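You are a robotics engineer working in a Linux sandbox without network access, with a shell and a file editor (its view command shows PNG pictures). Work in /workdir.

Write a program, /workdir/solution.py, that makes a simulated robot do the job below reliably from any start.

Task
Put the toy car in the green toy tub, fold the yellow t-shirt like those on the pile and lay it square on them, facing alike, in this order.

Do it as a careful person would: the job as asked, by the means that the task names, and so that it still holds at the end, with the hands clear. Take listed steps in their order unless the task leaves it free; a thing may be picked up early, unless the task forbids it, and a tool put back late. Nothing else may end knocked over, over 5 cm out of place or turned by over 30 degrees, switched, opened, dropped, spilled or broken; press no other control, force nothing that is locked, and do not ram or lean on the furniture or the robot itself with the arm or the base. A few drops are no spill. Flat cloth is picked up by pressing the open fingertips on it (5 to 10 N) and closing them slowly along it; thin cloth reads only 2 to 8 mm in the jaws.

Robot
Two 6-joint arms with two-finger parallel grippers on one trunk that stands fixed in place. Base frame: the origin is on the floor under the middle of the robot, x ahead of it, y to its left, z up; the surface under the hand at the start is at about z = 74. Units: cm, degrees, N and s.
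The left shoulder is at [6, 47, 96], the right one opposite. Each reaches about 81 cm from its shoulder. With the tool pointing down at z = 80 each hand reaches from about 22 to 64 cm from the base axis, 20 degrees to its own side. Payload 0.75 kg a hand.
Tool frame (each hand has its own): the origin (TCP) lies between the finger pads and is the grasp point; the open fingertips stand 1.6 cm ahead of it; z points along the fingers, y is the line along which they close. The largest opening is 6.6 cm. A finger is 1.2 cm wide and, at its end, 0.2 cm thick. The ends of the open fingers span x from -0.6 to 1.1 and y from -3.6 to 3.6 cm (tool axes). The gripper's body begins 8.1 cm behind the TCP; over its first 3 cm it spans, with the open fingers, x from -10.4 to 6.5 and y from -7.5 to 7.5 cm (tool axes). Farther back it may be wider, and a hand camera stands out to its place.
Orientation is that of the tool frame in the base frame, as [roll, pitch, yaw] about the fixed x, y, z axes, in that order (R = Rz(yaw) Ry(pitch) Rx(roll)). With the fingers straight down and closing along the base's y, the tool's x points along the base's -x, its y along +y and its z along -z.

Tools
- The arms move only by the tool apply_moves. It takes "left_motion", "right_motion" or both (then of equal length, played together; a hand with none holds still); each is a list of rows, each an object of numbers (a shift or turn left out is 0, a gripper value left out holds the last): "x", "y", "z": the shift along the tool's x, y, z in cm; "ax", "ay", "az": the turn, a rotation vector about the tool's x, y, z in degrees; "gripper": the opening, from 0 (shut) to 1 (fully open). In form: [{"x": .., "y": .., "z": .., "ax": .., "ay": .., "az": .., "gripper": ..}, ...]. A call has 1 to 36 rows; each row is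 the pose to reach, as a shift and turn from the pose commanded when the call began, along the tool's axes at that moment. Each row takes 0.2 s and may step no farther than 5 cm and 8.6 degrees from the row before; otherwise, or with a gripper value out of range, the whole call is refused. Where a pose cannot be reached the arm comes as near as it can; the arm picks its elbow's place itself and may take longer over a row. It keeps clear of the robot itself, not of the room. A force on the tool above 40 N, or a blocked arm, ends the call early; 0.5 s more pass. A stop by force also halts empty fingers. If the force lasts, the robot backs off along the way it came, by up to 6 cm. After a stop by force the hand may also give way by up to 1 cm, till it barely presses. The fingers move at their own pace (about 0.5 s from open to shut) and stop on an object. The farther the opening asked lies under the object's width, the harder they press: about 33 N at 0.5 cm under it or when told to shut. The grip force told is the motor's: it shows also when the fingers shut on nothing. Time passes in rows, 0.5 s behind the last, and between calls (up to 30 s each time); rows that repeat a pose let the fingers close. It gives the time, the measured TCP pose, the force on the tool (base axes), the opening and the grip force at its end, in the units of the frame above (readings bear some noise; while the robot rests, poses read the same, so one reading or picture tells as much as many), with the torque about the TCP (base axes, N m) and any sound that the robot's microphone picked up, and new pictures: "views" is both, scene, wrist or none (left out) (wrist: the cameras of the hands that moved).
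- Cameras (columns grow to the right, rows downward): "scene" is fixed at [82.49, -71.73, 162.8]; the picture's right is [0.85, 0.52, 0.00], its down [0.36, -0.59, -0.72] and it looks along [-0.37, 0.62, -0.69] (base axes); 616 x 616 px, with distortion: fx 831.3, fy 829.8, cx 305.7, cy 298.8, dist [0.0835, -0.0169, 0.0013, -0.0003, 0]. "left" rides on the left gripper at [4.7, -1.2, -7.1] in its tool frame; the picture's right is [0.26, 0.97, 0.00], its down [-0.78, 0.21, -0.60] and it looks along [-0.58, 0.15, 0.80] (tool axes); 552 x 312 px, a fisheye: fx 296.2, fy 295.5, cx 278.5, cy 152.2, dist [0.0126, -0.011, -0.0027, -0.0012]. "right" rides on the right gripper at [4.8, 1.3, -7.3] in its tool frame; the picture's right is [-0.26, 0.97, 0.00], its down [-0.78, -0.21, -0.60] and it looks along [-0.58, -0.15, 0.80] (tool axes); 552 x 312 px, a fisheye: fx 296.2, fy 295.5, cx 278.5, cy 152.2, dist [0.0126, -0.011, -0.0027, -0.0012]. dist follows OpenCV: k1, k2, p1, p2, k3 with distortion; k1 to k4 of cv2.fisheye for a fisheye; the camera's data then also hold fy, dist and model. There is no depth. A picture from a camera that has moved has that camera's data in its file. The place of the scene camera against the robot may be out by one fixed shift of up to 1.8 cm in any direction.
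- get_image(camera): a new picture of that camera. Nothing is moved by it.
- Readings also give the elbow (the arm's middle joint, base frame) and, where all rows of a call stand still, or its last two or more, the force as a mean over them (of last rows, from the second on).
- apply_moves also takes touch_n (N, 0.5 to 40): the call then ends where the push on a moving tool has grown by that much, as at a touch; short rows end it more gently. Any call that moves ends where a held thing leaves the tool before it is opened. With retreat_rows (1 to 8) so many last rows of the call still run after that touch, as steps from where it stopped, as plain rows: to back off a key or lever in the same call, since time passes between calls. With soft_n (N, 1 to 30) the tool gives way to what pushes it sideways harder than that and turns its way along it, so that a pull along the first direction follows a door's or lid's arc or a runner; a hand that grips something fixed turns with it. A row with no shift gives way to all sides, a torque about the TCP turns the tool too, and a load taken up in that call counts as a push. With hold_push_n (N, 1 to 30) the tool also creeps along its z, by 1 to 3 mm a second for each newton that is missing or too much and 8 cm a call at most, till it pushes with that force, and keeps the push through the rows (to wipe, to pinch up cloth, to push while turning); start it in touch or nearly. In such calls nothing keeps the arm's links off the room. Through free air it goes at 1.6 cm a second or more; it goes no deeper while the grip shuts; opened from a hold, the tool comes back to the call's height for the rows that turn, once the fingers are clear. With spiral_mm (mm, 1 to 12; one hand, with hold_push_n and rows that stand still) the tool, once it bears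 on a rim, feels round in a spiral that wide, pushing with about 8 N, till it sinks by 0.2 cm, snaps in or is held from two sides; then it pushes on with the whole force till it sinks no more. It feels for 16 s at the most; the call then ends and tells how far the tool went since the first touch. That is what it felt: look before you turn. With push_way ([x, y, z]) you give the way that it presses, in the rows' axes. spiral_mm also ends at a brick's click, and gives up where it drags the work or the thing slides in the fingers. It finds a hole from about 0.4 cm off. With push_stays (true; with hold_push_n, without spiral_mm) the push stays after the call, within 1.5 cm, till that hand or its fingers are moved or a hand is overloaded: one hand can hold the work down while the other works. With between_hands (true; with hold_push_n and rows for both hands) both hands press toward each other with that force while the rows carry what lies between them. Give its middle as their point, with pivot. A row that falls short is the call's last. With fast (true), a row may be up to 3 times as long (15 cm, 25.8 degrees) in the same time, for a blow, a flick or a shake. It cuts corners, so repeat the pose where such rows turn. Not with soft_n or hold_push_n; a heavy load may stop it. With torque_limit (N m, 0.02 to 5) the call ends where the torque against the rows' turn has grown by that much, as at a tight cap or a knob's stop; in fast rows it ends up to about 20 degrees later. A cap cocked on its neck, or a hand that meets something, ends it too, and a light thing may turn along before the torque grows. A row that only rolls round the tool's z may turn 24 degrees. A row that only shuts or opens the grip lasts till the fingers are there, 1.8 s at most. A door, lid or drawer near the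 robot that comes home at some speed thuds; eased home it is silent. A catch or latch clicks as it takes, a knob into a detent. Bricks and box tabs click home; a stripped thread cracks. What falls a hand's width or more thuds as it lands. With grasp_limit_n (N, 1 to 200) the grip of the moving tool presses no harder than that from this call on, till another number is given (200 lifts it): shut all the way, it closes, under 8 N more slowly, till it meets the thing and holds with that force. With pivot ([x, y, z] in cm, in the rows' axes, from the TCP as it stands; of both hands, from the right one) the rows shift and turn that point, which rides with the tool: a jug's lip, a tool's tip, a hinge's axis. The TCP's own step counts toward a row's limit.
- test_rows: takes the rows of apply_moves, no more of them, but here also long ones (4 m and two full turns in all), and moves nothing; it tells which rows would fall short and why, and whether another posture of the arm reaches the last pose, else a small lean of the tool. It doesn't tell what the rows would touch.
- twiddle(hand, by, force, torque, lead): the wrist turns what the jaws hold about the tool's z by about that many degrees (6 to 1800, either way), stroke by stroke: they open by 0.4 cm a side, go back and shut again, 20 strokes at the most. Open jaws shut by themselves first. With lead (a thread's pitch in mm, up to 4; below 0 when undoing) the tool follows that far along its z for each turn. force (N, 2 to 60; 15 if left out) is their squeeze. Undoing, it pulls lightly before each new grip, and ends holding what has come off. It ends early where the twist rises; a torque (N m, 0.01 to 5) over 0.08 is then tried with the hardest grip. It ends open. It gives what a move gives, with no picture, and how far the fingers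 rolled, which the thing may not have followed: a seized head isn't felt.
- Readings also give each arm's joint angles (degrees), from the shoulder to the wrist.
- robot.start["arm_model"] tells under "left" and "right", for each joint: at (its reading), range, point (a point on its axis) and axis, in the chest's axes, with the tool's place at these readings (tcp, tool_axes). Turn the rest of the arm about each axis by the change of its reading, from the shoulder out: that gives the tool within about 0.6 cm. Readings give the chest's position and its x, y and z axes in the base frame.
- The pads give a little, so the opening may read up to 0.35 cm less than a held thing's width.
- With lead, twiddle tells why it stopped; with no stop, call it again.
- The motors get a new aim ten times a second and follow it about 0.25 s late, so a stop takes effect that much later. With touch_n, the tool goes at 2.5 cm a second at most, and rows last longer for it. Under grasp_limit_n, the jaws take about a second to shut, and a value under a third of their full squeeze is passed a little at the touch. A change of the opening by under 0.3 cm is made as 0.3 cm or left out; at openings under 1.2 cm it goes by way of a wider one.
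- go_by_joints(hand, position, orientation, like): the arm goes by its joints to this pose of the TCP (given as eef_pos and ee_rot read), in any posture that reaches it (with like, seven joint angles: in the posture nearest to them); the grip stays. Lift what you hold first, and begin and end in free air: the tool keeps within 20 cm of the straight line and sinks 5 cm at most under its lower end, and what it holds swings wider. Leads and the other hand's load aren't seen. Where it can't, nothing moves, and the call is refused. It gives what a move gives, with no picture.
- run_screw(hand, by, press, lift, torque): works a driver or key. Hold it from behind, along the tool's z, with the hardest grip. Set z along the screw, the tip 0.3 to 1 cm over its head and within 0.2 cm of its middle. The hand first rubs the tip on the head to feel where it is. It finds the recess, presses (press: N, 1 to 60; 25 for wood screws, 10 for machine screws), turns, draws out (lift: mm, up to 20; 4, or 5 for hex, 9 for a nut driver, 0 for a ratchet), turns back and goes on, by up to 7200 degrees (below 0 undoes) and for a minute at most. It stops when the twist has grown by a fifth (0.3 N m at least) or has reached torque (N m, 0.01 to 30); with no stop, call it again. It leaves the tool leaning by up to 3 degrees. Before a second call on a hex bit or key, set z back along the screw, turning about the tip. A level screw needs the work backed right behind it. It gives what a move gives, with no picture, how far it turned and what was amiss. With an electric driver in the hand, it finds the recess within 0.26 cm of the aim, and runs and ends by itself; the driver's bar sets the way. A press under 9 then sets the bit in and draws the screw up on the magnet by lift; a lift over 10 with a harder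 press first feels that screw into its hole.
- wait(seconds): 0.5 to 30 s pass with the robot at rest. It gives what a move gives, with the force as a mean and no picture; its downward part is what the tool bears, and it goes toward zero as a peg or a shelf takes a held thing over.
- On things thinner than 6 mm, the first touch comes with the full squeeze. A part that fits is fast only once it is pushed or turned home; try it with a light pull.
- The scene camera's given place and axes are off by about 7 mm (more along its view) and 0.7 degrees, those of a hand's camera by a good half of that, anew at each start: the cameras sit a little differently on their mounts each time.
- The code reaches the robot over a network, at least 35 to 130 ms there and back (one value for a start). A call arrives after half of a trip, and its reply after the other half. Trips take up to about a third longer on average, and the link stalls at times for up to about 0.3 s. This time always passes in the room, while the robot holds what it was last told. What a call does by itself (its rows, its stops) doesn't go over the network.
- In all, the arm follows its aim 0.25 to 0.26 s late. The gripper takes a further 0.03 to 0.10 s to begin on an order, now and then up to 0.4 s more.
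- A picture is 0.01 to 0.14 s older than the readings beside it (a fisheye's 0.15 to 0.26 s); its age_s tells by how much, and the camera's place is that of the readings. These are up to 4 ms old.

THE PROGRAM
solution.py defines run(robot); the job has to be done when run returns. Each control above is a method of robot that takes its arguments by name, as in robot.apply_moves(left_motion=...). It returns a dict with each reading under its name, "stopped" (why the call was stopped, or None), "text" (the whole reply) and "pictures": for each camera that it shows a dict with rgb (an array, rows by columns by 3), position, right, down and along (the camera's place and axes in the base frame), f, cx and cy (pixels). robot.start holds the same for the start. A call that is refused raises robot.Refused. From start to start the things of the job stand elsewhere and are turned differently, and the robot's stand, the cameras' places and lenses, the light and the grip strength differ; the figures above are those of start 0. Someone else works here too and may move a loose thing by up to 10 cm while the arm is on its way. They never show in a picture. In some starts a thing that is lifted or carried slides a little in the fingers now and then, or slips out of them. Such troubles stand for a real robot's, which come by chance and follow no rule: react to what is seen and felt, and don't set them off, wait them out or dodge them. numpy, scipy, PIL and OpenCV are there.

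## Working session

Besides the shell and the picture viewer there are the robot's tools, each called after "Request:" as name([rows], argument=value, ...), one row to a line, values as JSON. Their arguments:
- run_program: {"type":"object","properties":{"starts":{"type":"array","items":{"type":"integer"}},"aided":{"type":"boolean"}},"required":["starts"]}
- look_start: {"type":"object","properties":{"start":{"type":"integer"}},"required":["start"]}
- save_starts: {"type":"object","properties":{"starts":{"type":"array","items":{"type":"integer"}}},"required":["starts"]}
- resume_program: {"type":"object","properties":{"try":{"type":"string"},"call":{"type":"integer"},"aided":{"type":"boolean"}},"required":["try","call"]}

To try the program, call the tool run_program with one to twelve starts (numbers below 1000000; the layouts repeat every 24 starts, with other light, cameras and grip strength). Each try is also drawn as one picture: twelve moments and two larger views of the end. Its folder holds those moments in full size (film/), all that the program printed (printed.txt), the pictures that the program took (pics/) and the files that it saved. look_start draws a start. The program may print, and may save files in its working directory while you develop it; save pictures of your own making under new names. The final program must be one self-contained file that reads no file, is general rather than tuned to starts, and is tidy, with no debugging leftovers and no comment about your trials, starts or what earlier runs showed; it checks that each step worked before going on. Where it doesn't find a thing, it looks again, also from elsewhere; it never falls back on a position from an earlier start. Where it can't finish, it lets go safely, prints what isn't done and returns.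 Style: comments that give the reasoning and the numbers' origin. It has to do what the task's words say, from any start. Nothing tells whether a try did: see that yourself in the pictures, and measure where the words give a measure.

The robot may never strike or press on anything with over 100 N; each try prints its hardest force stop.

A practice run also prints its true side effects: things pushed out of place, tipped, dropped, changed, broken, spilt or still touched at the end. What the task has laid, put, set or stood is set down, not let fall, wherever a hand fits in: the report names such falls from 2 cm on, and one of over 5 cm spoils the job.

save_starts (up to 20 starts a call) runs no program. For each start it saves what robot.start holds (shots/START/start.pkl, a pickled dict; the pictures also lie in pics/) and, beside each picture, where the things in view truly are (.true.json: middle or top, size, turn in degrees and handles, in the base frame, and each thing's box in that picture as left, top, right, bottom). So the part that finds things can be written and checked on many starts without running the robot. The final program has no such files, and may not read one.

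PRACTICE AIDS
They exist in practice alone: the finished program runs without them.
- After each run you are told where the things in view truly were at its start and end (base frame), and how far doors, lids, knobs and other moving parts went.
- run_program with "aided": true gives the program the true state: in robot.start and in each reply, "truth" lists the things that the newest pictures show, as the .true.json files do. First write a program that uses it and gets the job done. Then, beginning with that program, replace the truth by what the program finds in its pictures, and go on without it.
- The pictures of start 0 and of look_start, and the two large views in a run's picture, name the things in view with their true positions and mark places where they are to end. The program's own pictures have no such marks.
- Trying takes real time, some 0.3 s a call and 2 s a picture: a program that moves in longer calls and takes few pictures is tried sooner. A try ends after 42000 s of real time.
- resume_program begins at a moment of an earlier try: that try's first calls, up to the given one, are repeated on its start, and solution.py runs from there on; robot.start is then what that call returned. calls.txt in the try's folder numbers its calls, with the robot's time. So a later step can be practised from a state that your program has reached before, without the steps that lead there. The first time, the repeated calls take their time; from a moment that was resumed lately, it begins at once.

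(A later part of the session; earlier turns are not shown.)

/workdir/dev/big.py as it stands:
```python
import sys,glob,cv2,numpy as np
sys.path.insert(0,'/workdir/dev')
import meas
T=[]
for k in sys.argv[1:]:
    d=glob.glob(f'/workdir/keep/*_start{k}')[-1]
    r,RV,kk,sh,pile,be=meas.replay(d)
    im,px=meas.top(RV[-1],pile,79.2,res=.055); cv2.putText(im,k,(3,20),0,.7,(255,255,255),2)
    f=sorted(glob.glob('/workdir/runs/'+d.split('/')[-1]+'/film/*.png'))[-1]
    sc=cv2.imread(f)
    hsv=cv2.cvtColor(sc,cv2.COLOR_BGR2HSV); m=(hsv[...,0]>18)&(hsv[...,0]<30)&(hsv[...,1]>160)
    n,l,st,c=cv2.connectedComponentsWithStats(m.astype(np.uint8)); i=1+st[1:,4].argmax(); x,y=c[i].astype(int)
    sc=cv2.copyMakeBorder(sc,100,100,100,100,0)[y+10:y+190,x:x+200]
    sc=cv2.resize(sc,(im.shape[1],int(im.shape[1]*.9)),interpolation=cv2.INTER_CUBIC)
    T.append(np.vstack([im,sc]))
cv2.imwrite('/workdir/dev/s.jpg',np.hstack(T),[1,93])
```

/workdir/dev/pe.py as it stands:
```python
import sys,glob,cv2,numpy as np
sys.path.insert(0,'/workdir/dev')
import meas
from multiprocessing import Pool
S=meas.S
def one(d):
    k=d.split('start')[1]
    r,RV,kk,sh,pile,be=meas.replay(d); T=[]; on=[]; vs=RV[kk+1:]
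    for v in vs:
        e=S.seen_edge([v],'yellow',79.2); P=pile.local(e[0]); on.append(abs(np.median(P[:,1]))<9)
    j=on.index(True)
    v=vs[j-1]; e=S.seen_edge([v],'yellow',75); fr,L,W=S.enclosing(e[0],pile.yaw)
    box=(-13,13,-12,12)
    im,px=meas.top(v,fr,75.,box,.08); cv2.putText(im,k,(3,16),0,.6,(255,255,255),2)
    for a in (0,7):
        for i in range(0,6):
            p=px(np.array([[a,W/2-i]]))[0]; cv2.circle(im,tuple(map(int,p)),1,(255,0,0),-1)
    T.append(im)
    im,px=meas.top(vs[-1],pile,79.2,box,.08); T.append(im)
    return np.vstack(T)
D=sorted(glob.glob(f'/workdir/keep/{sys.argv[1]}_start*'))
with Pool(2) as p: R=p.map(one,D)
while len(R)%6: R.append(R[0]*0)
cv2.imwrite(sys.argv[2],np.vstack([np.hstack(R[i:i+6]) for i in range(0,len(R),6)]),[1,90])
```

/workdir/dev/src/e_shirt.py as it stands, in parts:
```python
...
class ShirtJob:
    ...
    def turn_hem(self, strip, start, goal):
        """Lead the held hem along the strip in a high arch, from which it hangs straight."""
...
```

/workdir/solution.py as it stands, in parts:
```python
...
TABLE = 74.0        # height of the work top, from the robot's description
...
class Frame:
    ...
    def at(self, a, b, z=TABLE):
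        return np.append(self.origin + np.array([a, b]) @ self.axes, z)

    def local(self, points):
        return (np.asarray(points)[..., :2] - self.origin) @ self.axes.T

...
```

View /workdir/dev/s.jpg

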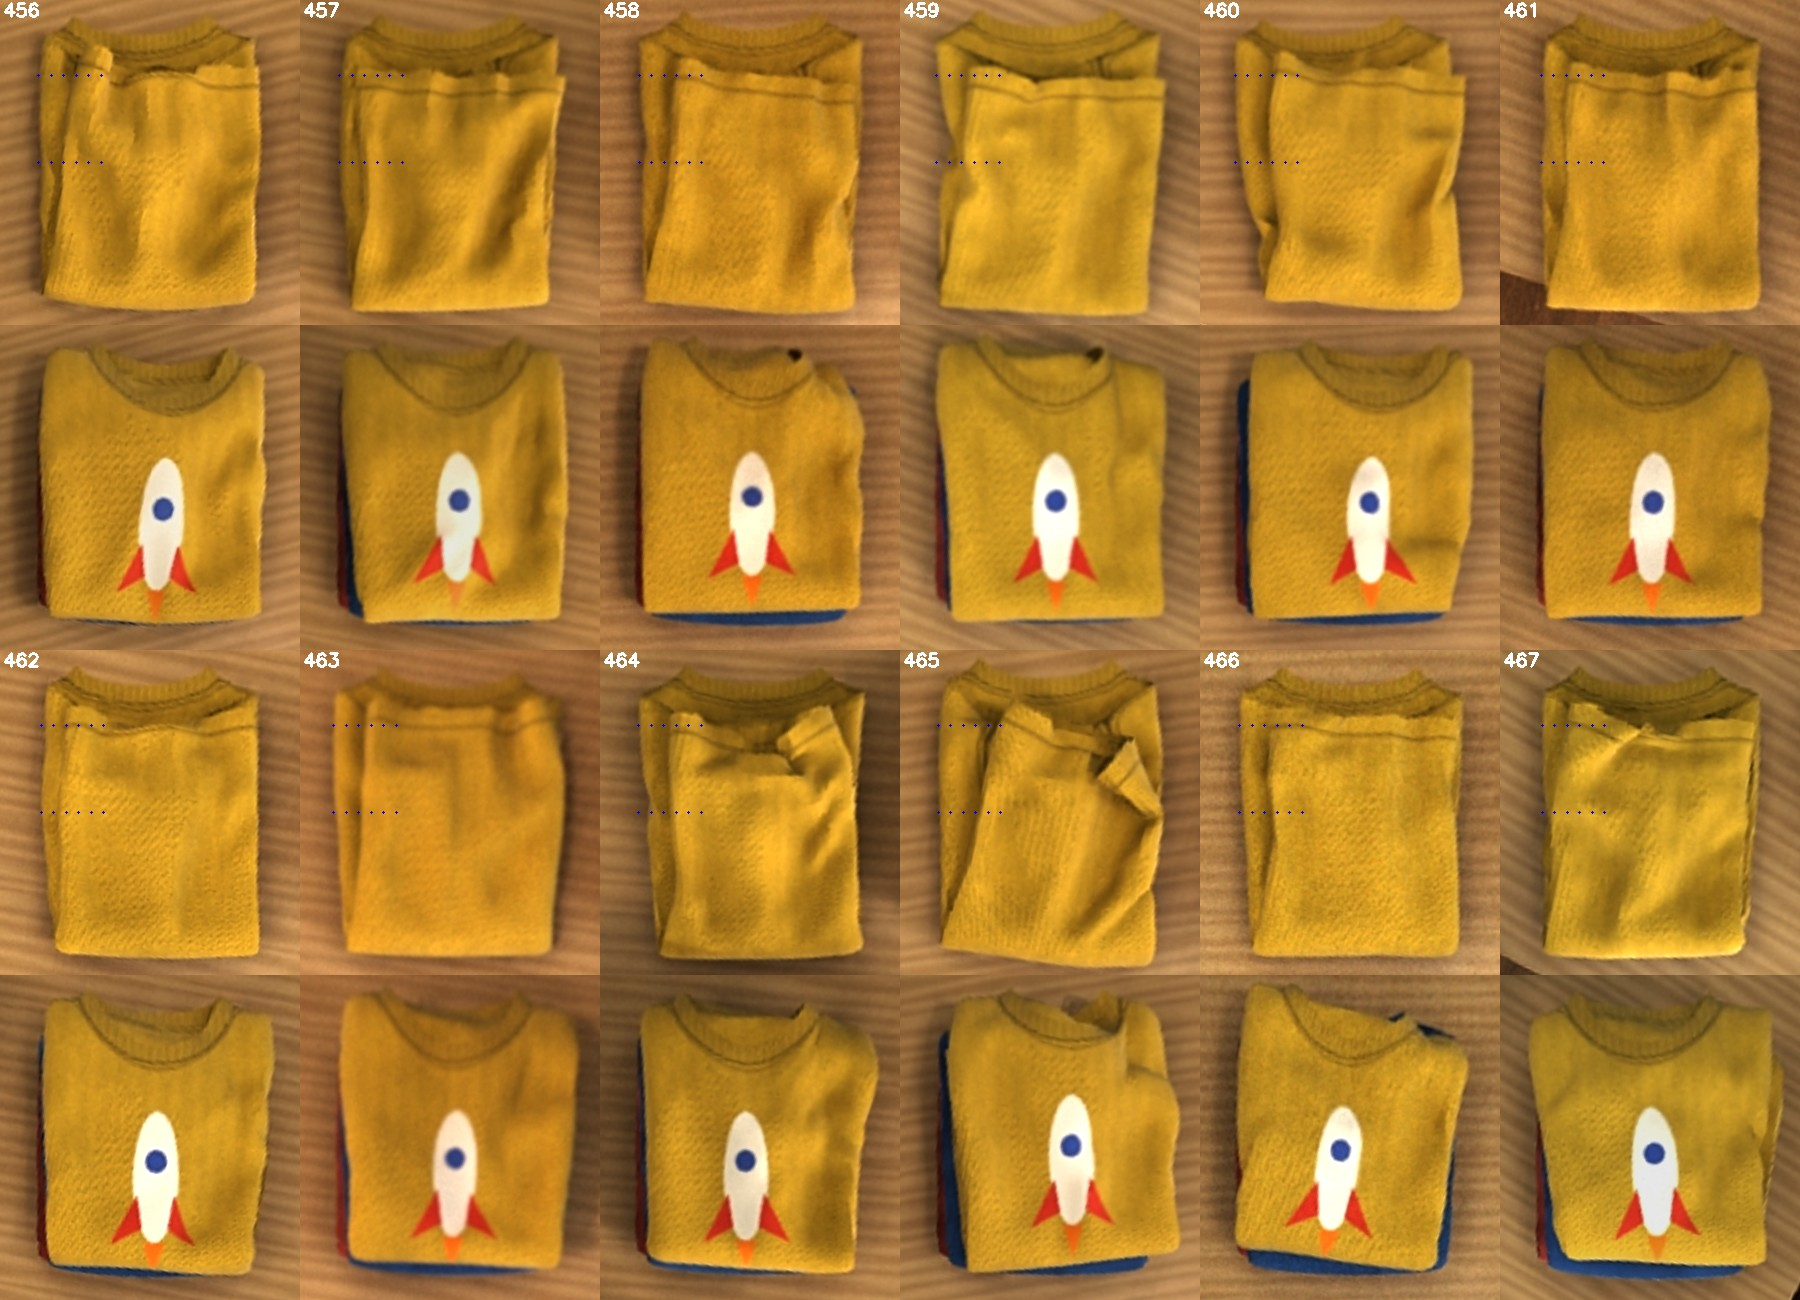

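View /workdir/dev/s2.jpg

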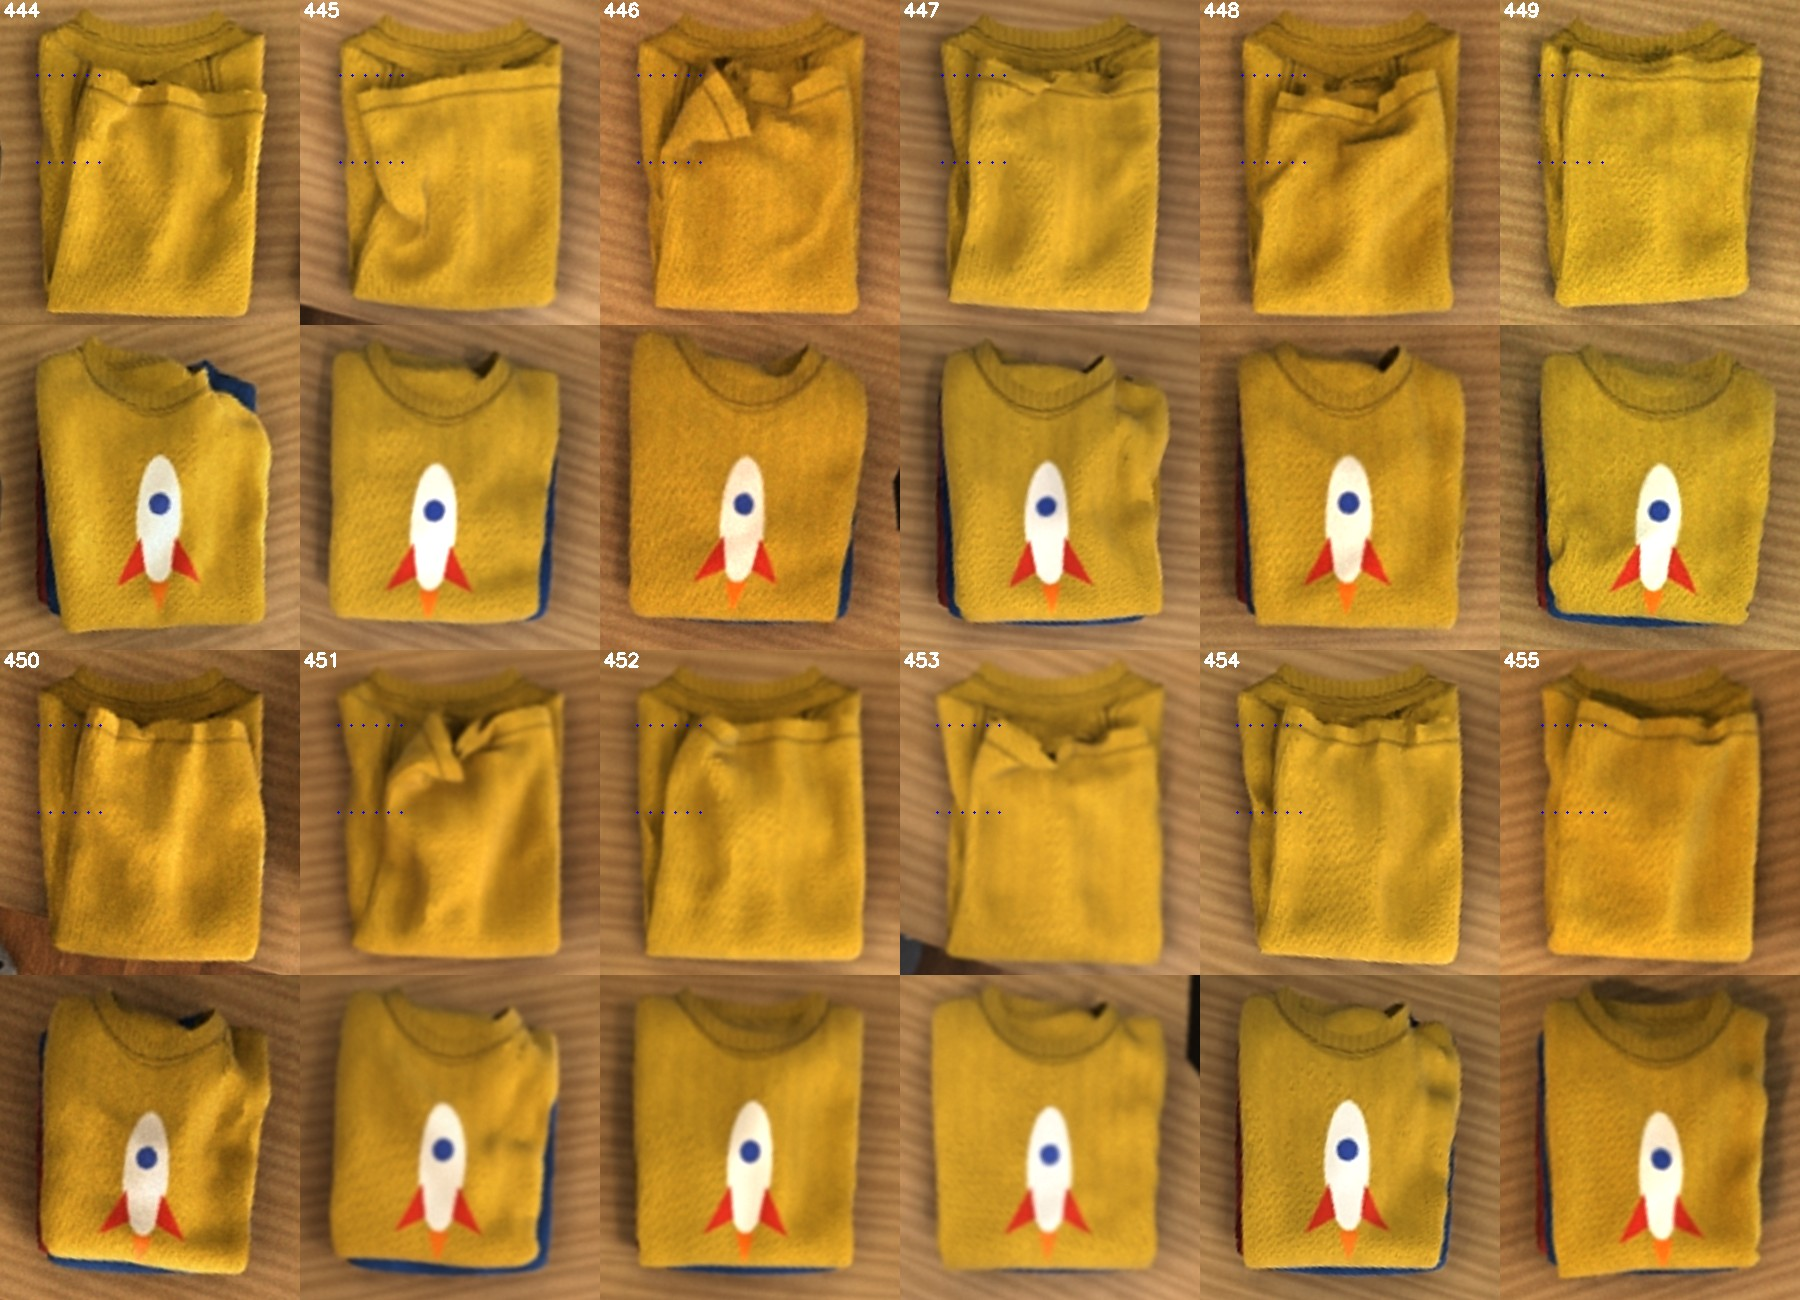

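```bash
cd /workdir; export OMP_NUM_THREADS=1; python3 dev/pe.py 088 dev/s.jpg; python3 dev/pe.py 076 dev/s2.jpg; diff dev/final_076.py dev/final_079.py
```

```text
1122c1122,1123
<             tip = strip.at(a, 0, TABLE + height)
---
>             # The hem veers 1.2 to the right, as the grip on the packet will draw it that far to the left.
>             tip = strip.at(a, -1.2 * min(1, (a - start) / span), TABLE + height)
1183c1184
<         for depth in (1.5, 2.5, 3.0, 3.5):      # the deeper the grip, the more it creases
---
>         for depth in (1.8, 2.5, 3.0, 3.5):      # the deeper the grip, the more it creases
1213c1214
<         far = -offset - 0.2 - 0.85 * flat
---
>         far = -offset - 0.5 - 0.85 * flat
1235,1236c1236,1237
<             # The left edge tells best where the upper half lies: on the right, the lower half may
<             # peep out or the shoulder be tucked under.
---
>             # The left edge tells best where the upper half lies. On the right the lower half may peep
>             # out, so only the very shoulder counts there, which is rounded off by 0.3.
1238c1239
<             overhang = np.nanmax([0, *side_profile(self.edge, pile, -1, [7]) - half_width])
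---
>             overhang = np.nanmax([0, *side_profile(self.edge, pile, -1, [9.5]) + 0.3 - half_width])
```

View /workdir/dev/s.jpg

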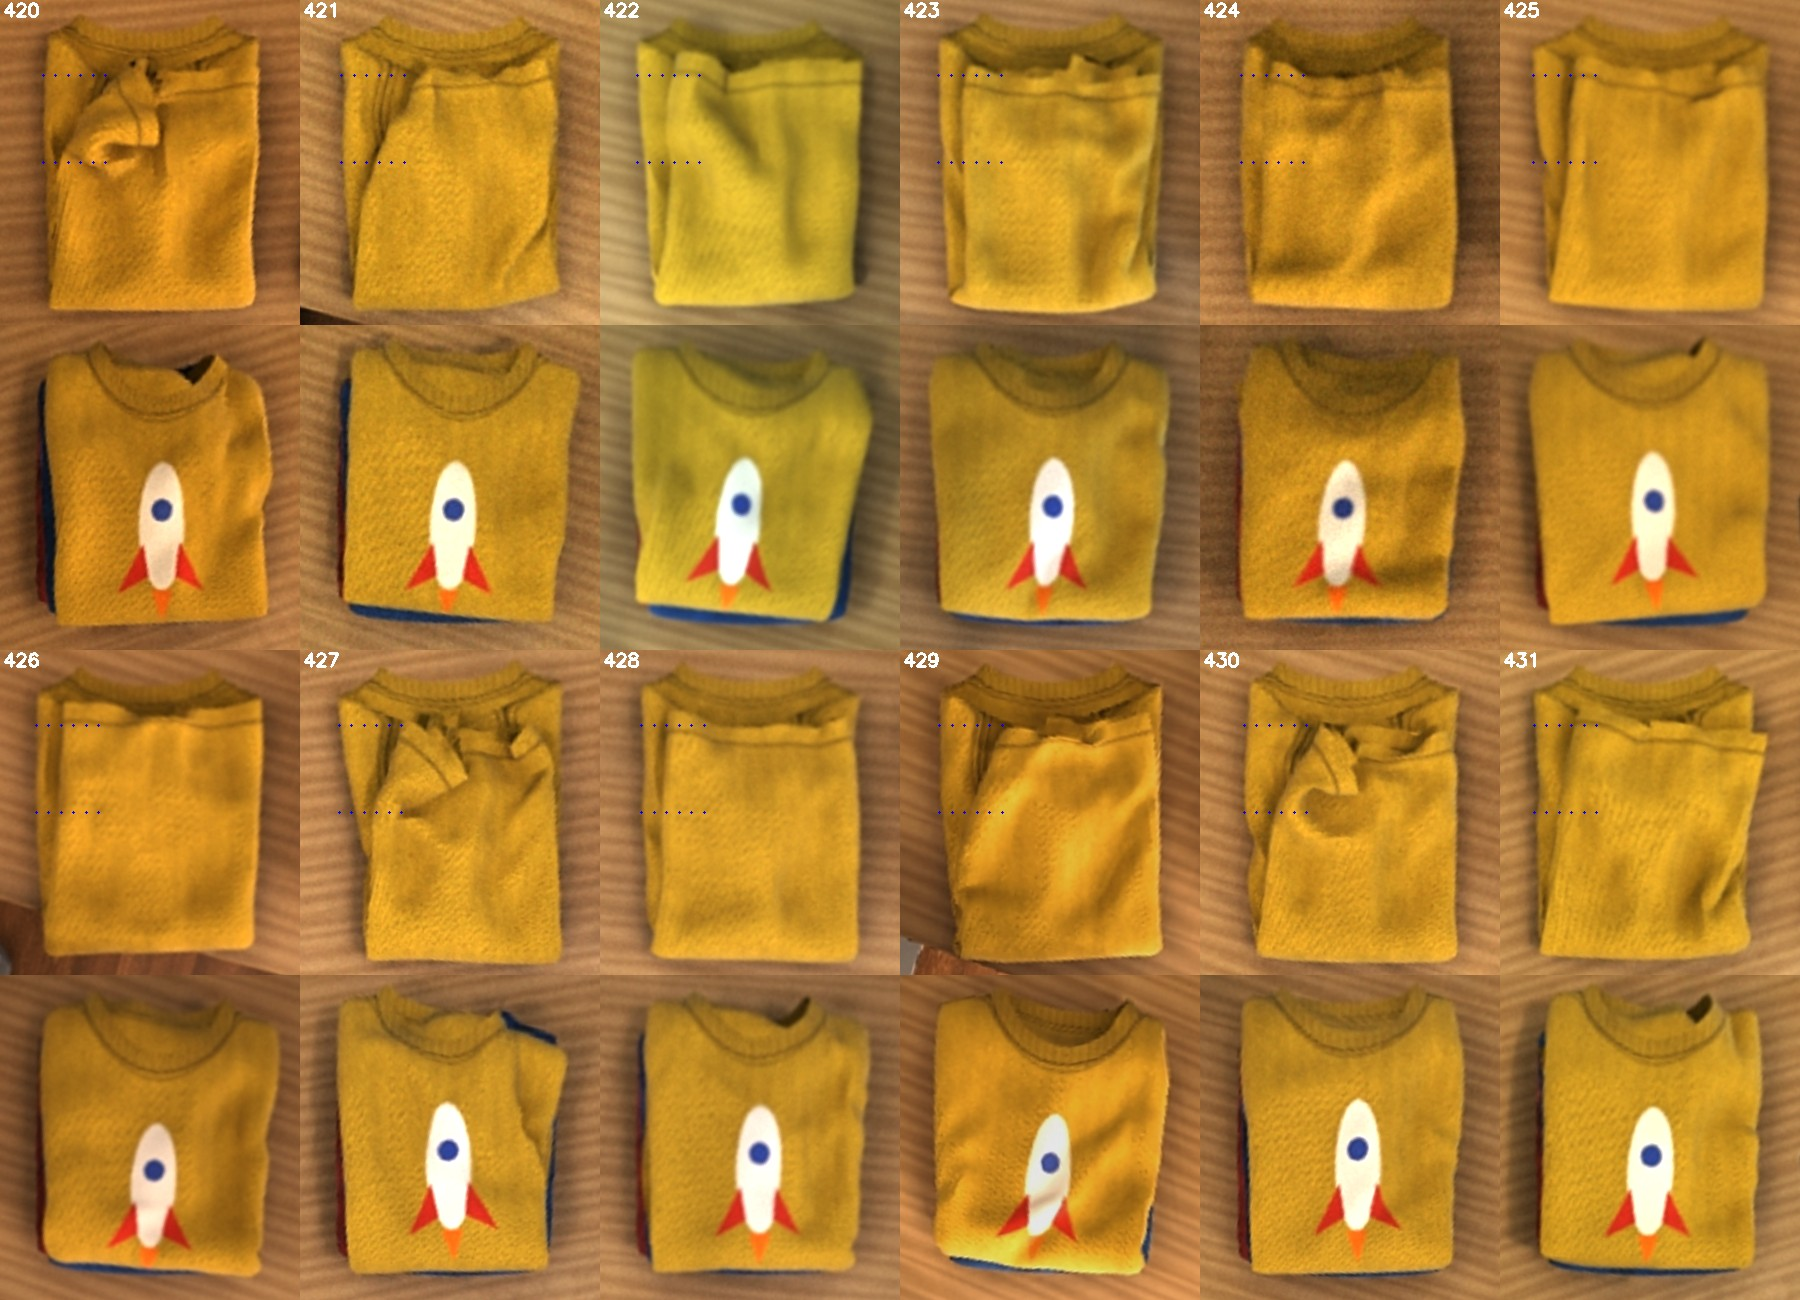

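View /workdir/dev/s2.jpg

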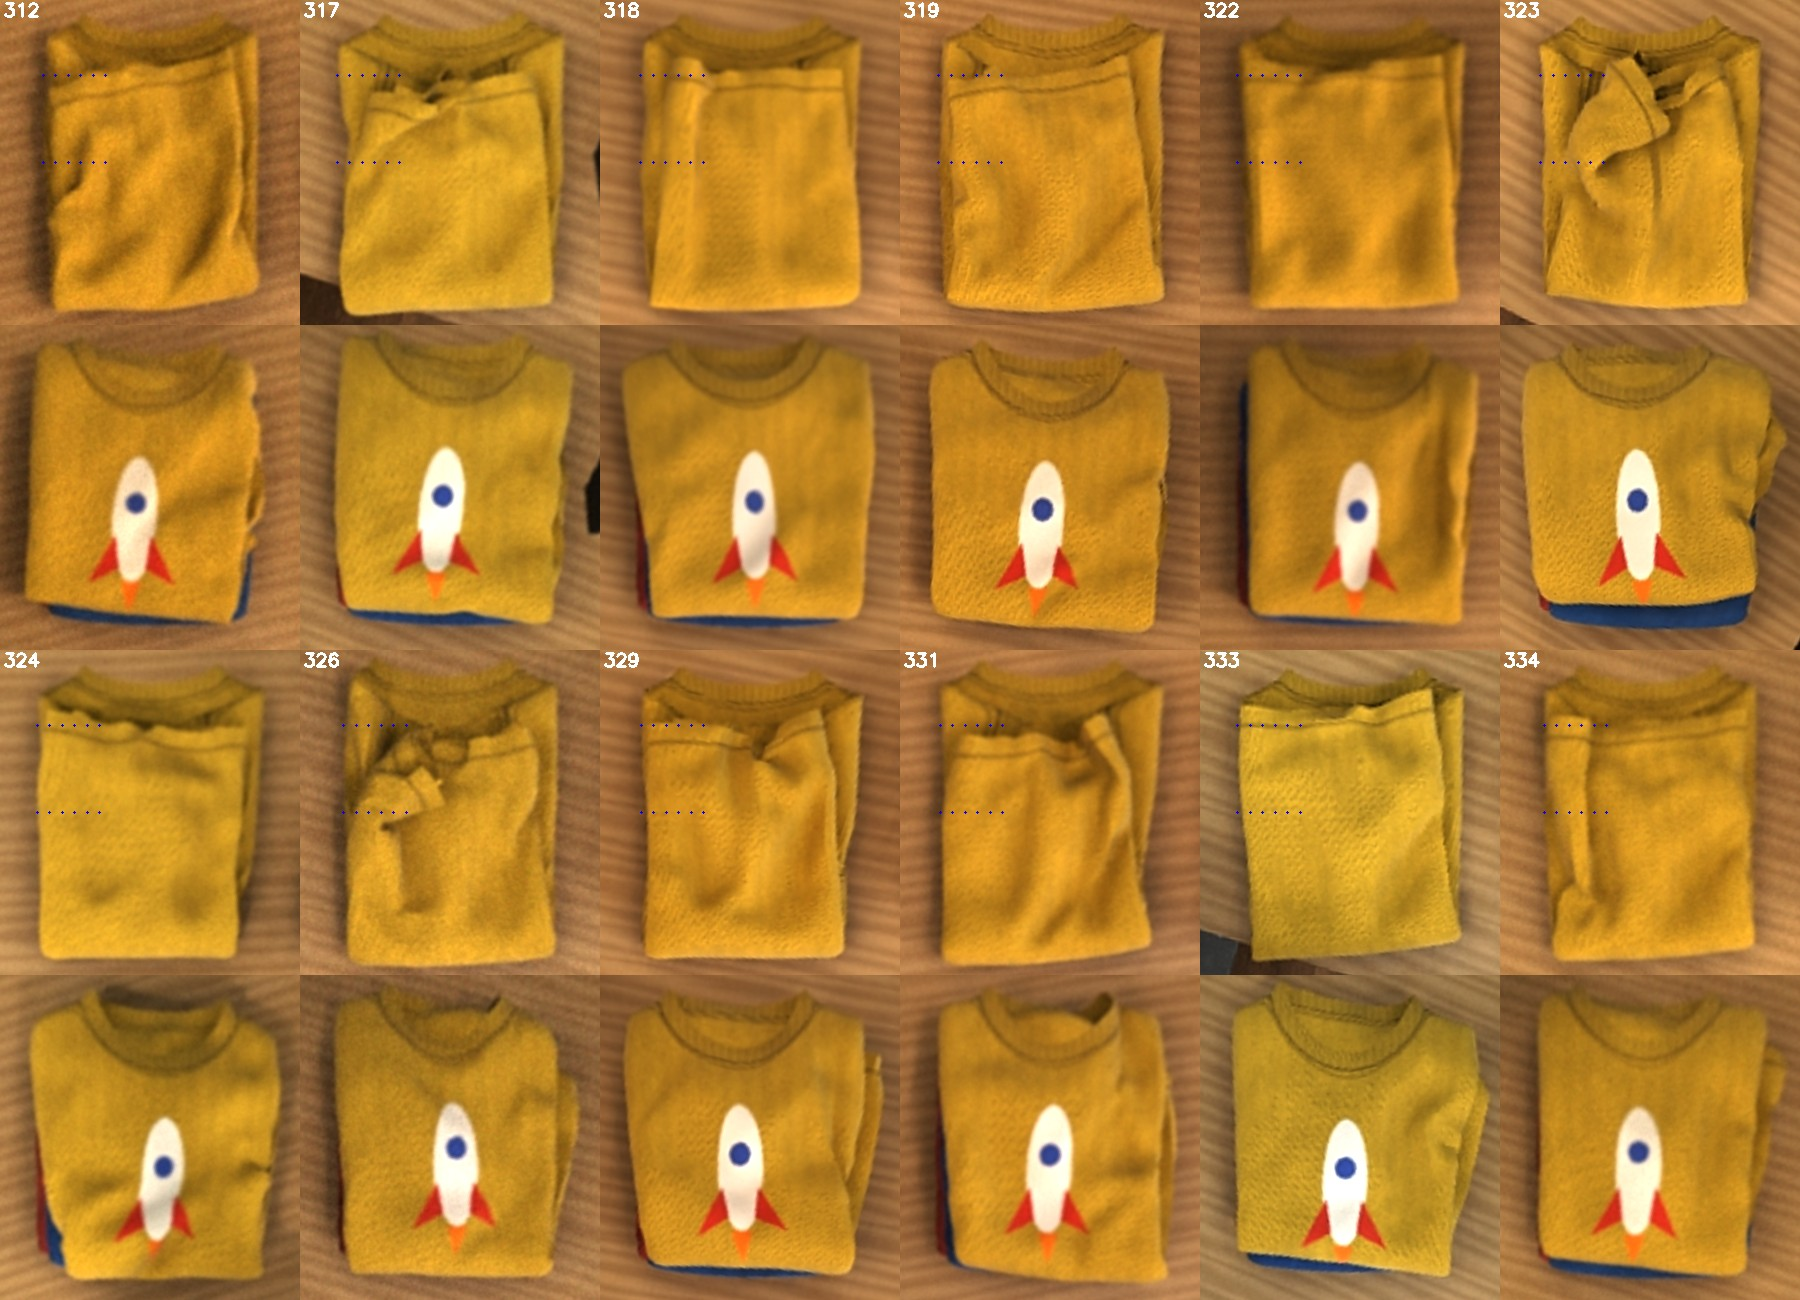

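```bash
cd /workdir; export OMP_NUM_THREADS=1; (python3 dev/meas.py 102 x 2>/dev/null & python3 dev/meas.py 103 x 2>/dev/null >/tmp/m103; wait; cat /tmp/m103) | cut -c1-170; grep -n "ASIDE\|7\.6\|veers" dev/src/*.py; cat dev/old.py
```

```text
456 box 21.9 x 18.0 turn -1.0 mid [0.3 0. ] a -10.8 11.4 left [8.5 8.7 8.9 8.9 8.6] right [8.7 8.7 9.  8.8 8.8] looks 4
457 box 22.1 x 17.7 turn 2.0 mid [ 0.5 -0.4] a -10.6 11.8 left [7.3 7.8 8.1 8.6 8.5] right [8.8 9.  9.2 9.  8.9] looks 5
458 box 21.5 x 17.7 turn -0.5 mid [ 0.9 -0.1] a -9.9 11.8 left [8.7 8.7 8.6 8.6 8.6] right [8.7 8.8 8.7 8.9 7.7] looks 4
459 box 22.4 x 18.2 turn 1.5 mid [ 0.8 -0.2] a -10.5 12.0 left [7.9 7.9 8.2 8.8 9. ] right [9.  8.8 8.9 9.1 9.1] looks 4
460 box 21.8 x 17.7 turn -0.5 mid [ 0.4 -0.8] a -10.4 11.4 left [7.9 8.1 8.  8.  7.9] right [8.4 9.3 9.5 9.6 9.5] looks 4
461 box 22.0 x 18.1 turn -0.5 mid [ 0.6 -0.5] a -10.4 11.6 left [8.5 8.6 8.4 8.5 8.3] right [8.9 8.8 9.3 9.5 9.5] looks 4
462 box 21.6 x 18.1 turn -2.5 mid [ 0.3 -0.4] a -10.7 11.4 left [8.2 8.1 8.3 8.4 8.3] right [8.2 9.  9.2 9.4 9.6] looks 4
463 box 21.3 x 19.0 turn -2.5 mid [ 0.8 -0.5] a -10.3 11.6 left [7.9 7.8 8.1 8.8 8.6] right [ 8.8  9.2  9.7 10.1 10.2] looks 6
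464 box 20.9 x 19.0 turn -5.0 mid [ 0.2 -0.2] a -10.8 11.2 left [8.1 8.1 8.1 8.3 8.6] right [ 8.3  8.5  9.1 10.1  9.6] looks 4
465 box 21.7 x 18.0 turn 4.0 mid [ 0.8 -1.3] a -10.6 11.7 left [6.9 7.3 7.7 7.8 8. ] right [10.2  9.8 10.1  9.9  8.9] looks 7
466 box 20.6 x 18.1 turn -9.5 mid [0.6 0.6] a -10.4 12.2 left [9.2 9.  9.  9.  8.7] right [7.  7.5 8.2 9.2 8.4] looks 6
467 box 20.8 x 20.3 turn -2.5 mid [ 0.6 -0.2] a -10.1 11.3 left [7.6 8.  8.7 9.4 9.6] right [ 9.2  9.5 10.1 10.5  9.6] looks 4
444 box 23.3 x 18.3 turn 3.0 mid [ 0.5 -0.3] a -11.6 12.0 left [7.5 8.  8.4 9.  9.1] right [9.  8.9 9.1 9.3 6.6] looks 4
445 box 21.9 x 18.1 turn -2.5 mid [0.3 0.7] a -10.6 11.6 left [9.7 9.6 9.5 9.5 9.4] right [6.9 7.3 7.9 8.5 8.5] looks 4
446 box 22.5 x 18.9 turn -2.5 mid [0.8 0.4] a -10.7 12.5 left [9.6 9.6 9.6 9.6 9.5] right [7.1 7.9 8.5 9.2 8.9] looks 5
447 box 21.8 x 17.8 turn 1.0 mid [ 0.5 -0.5] a -10.5 11.4 left [7.5 7.7 7.9 8.5 8.5] right [8.9 8.5 8.7 9.2 9. ] looks 4
448 box 22.6 x 18.0 turn 1.0 mid [ 0.2 -0.2] a -11.1 11.5 left [7.8 7.9 8.2 8.5 8.8] right [8.5 8.8 9.2 9.  8.9] looks 4
449 box 21.4 x 18.4 turn -1.0 mid [ 0.1 -0.4] a -10.8 10.8 left [7.9 8.1 8.2 8.5 8.6] right [8.4 8.9 9.5 9.6 9.5] looks 5
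450 box 20.8 x 17.9 turn -6.5 mid [0.5 0. ] a -10.6 11.4 left [8.9 8.9 8.4 8.4 8.1] right [7.8 8.2 8.8 9.4 9. ] looks 4
451 box 21.2 x 17.4 turn -4.0 mid [0.7 0.6] a -10.1 11.6 left [9.6 9.6 9.3 9.1 8.8] right [6.7 7.1 7.6 8.3 8. ] looks 4
452 box 21.6 x 18.2 turn 0.5 mid [0.6 0.3] a -10.3 11.6 left [9.1 9.3 9.3 9.4 9.4] right [8.2 8.3 8.4 8.6 8.7] looks 6
453 box 22.3 x 18.6 turn 0.0 mid [0.8 0.2] a -10.4 12.0 left [9.  9.1 9.3 9.4 9.4] right [8.4 8.5 8.6 9.1 9. ] looks 4
454 box 22.0 x 17.6 turn 0.0 mid [0.8 0.2] a -10.3 11.8 left [8.8 8.7 8.6 8.9 8.8] right [7.2 7.6 8.2 8.6 8.1] looks 4
455 box 22.7 x 17.5 turn 1.0 mid [ 0.4 -0.5] a -11.1 11.7 left [7.6 7.9 8.2 8.2 8.3] right [8.5 8.6 8.9 9.1 9. ] looks 4
dev/src/e_shirt.py:64:    ASIDE = 0.6     # the hem is held this far left of its middle, or its looser left side curls in;
dev/src/e_shirt.py:369:            start = self.pinch(strip.at(bite, self.ASIDE), strip.yaw + 90, opening, plies, 7, -5)
dev/src/e_shirt.py:371:                # The pinch stops 7.6 short of its mirror image: the sweep takes the hem 6 farther,
dev/src/e_shirt.py:373:                self.turn_hem(strip, strip.local(start)[0], neck - bite - 7.6)
dev/src/e_shirt.py:386:            # The hem veers 1.2 to the right, as the grip on the packet will draw it that far to the left.
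dev/src/e_shirt.py:387:            tip = strip.at(a, self.ASIDE - 1.2 * min(1, (a - start) / span), TABLE + height)
import sys,glob,pickle; sys.path.insert(0,'/workdir/dev')
from meas import S,np
for run in sys.argv[1:]:
  for d in sorted(glob.glob(f'/workdir/keep/{run}_*/end.pkl')):
    P,N=pickle.load(open(d,'rb')); f,L,W=S.enclosing(P[np.linalg.norm(P,axis=1)<28],0)
    c=np.array([f.at(a*L/2,b*W/2)[:2] for a in(-1,1) for b in(-1,1)]); print(d.split('start')[1][:3],'%.1f'%np.abs(np.abs(c)-S.FOLDED.max(0)).max(),end=' | ')
print()
```

```bash
cd /workdir; python3 - <<'E'
f='dev/src/e_shirt.py'; s=open(f).read()
a='''                # The pinch stops 7.6 short of its mirror image: the sweep takes the hem 6 farther,
                # and it has to end under the collar so that it doesn't show.
                self.turn_hem(strip, strip.local(start)[0], neck - bite - 7.6)
'''
b='''                # The pinch stops 7 short of its mirror image: the sweep takes the hem 6 farther,
                # and it has to end under the collar so that it doesn't show.
                self.turn_hem(strip, strip.local(start)[0], neck - bite - 7.0)
'''
assert a in s; s=s.replace(a,b)
a='''            # The hem veers 1.2 to the right, as the grip on the packet will draw it that far to the left.
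            tip = strip.at(a, self.ASIDE - 1.2 * min(1, (a - start) / span), TABLE + height)
'''
b='''            # The hem veers 0.6 to the right, as the grip on the packet will draw it to the left.
            # Any farther in, it would leave that shoulder with nothing to lie on once it is turned over.
            tip = strip.at(a, self.ASIDE - 0.6 * min(1, (a - start) / span), TABLE + height)
'''
assert a in s; s=s.replace(a,b); open(f,'w').write(s)
E
python3 dev/build.py final; diff dev/final_102.py solution.py; cp solution.py dev/final_104.py; cp -r dev/src dev/src_104; cat dev/fk.sh; L="12 17" dev/fk.sh 2>&1 | tail -8; cmp solution.py dev/final_104.py && echo same; awk 'length>120' solution.py
```

```text
1111c1111
<                 # The pinch stops 7.6 short of its mirror image: the sweep takes the hem 6 farther,
---
>                 # The pinch stops 7 short of its mirror image: the sweep takes the hem 6 farther,
1113c1113
<                 self.turn_hem(strip, strip.local(start)[0], neck - bite - 7.6)
---
>                 self.turn_hem(strip, strip.local(start)[0], neck - bite - 7.0)
1126,1127c1126,1128
<             # The hem veers 1.2 to the right, as the grip on the packet will draw it that far to the left.
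<             tip = strip.at(a, self.ASIDE - 1.2 * min(1, (a - start) / span), TABLE + height)
---
>             # The hem veers 0.6 to the right, as the grip on the packet will draw it to the left.
>             # Any farther in, it would leave that shoulder with nothing to lie on once it is turned over.
>             tip = strip.at(a, self.ASIDE - 0.6 * min(1, (a - start) / span), TABLE + height)
#!/bin/bash
# dry run of solution.py on the given layouts (default all), in parallel; prints warnings and chosen log lines
L=${L:-$(seq 0 23)}
echo $L | tr ' ' '\n' | xargs -P $(nproc) -I{} sh -c 'FK=/tmp/fk/{} OMP_NUM_THREADS=1 OPENBLAS_NUM_THREADS=1 python3 /workdir/dev/fake.py {} > /tmp/fk/out{}.txt 2>&1'
for n in $L; do echo "$(tail -4 /tmp/fk/out$n.txt | tr '\n' ' ') $(grep -hE "${1:-NOT DONE}" /tmp/fk/$n/log.txt 2>/dev/null | tr '\n' ' ')" | cut -c1-260; done
The shirt is folded to 21.7 x 18.1 cm and lies within 0.1 cm of the pile's edges. 12 t 273 stage 6  
The shirt is folded to 21.6 x 18.0 cm and lies within 0.1 cm of the pile's edges. 17 t 257 stage 6  
same
```

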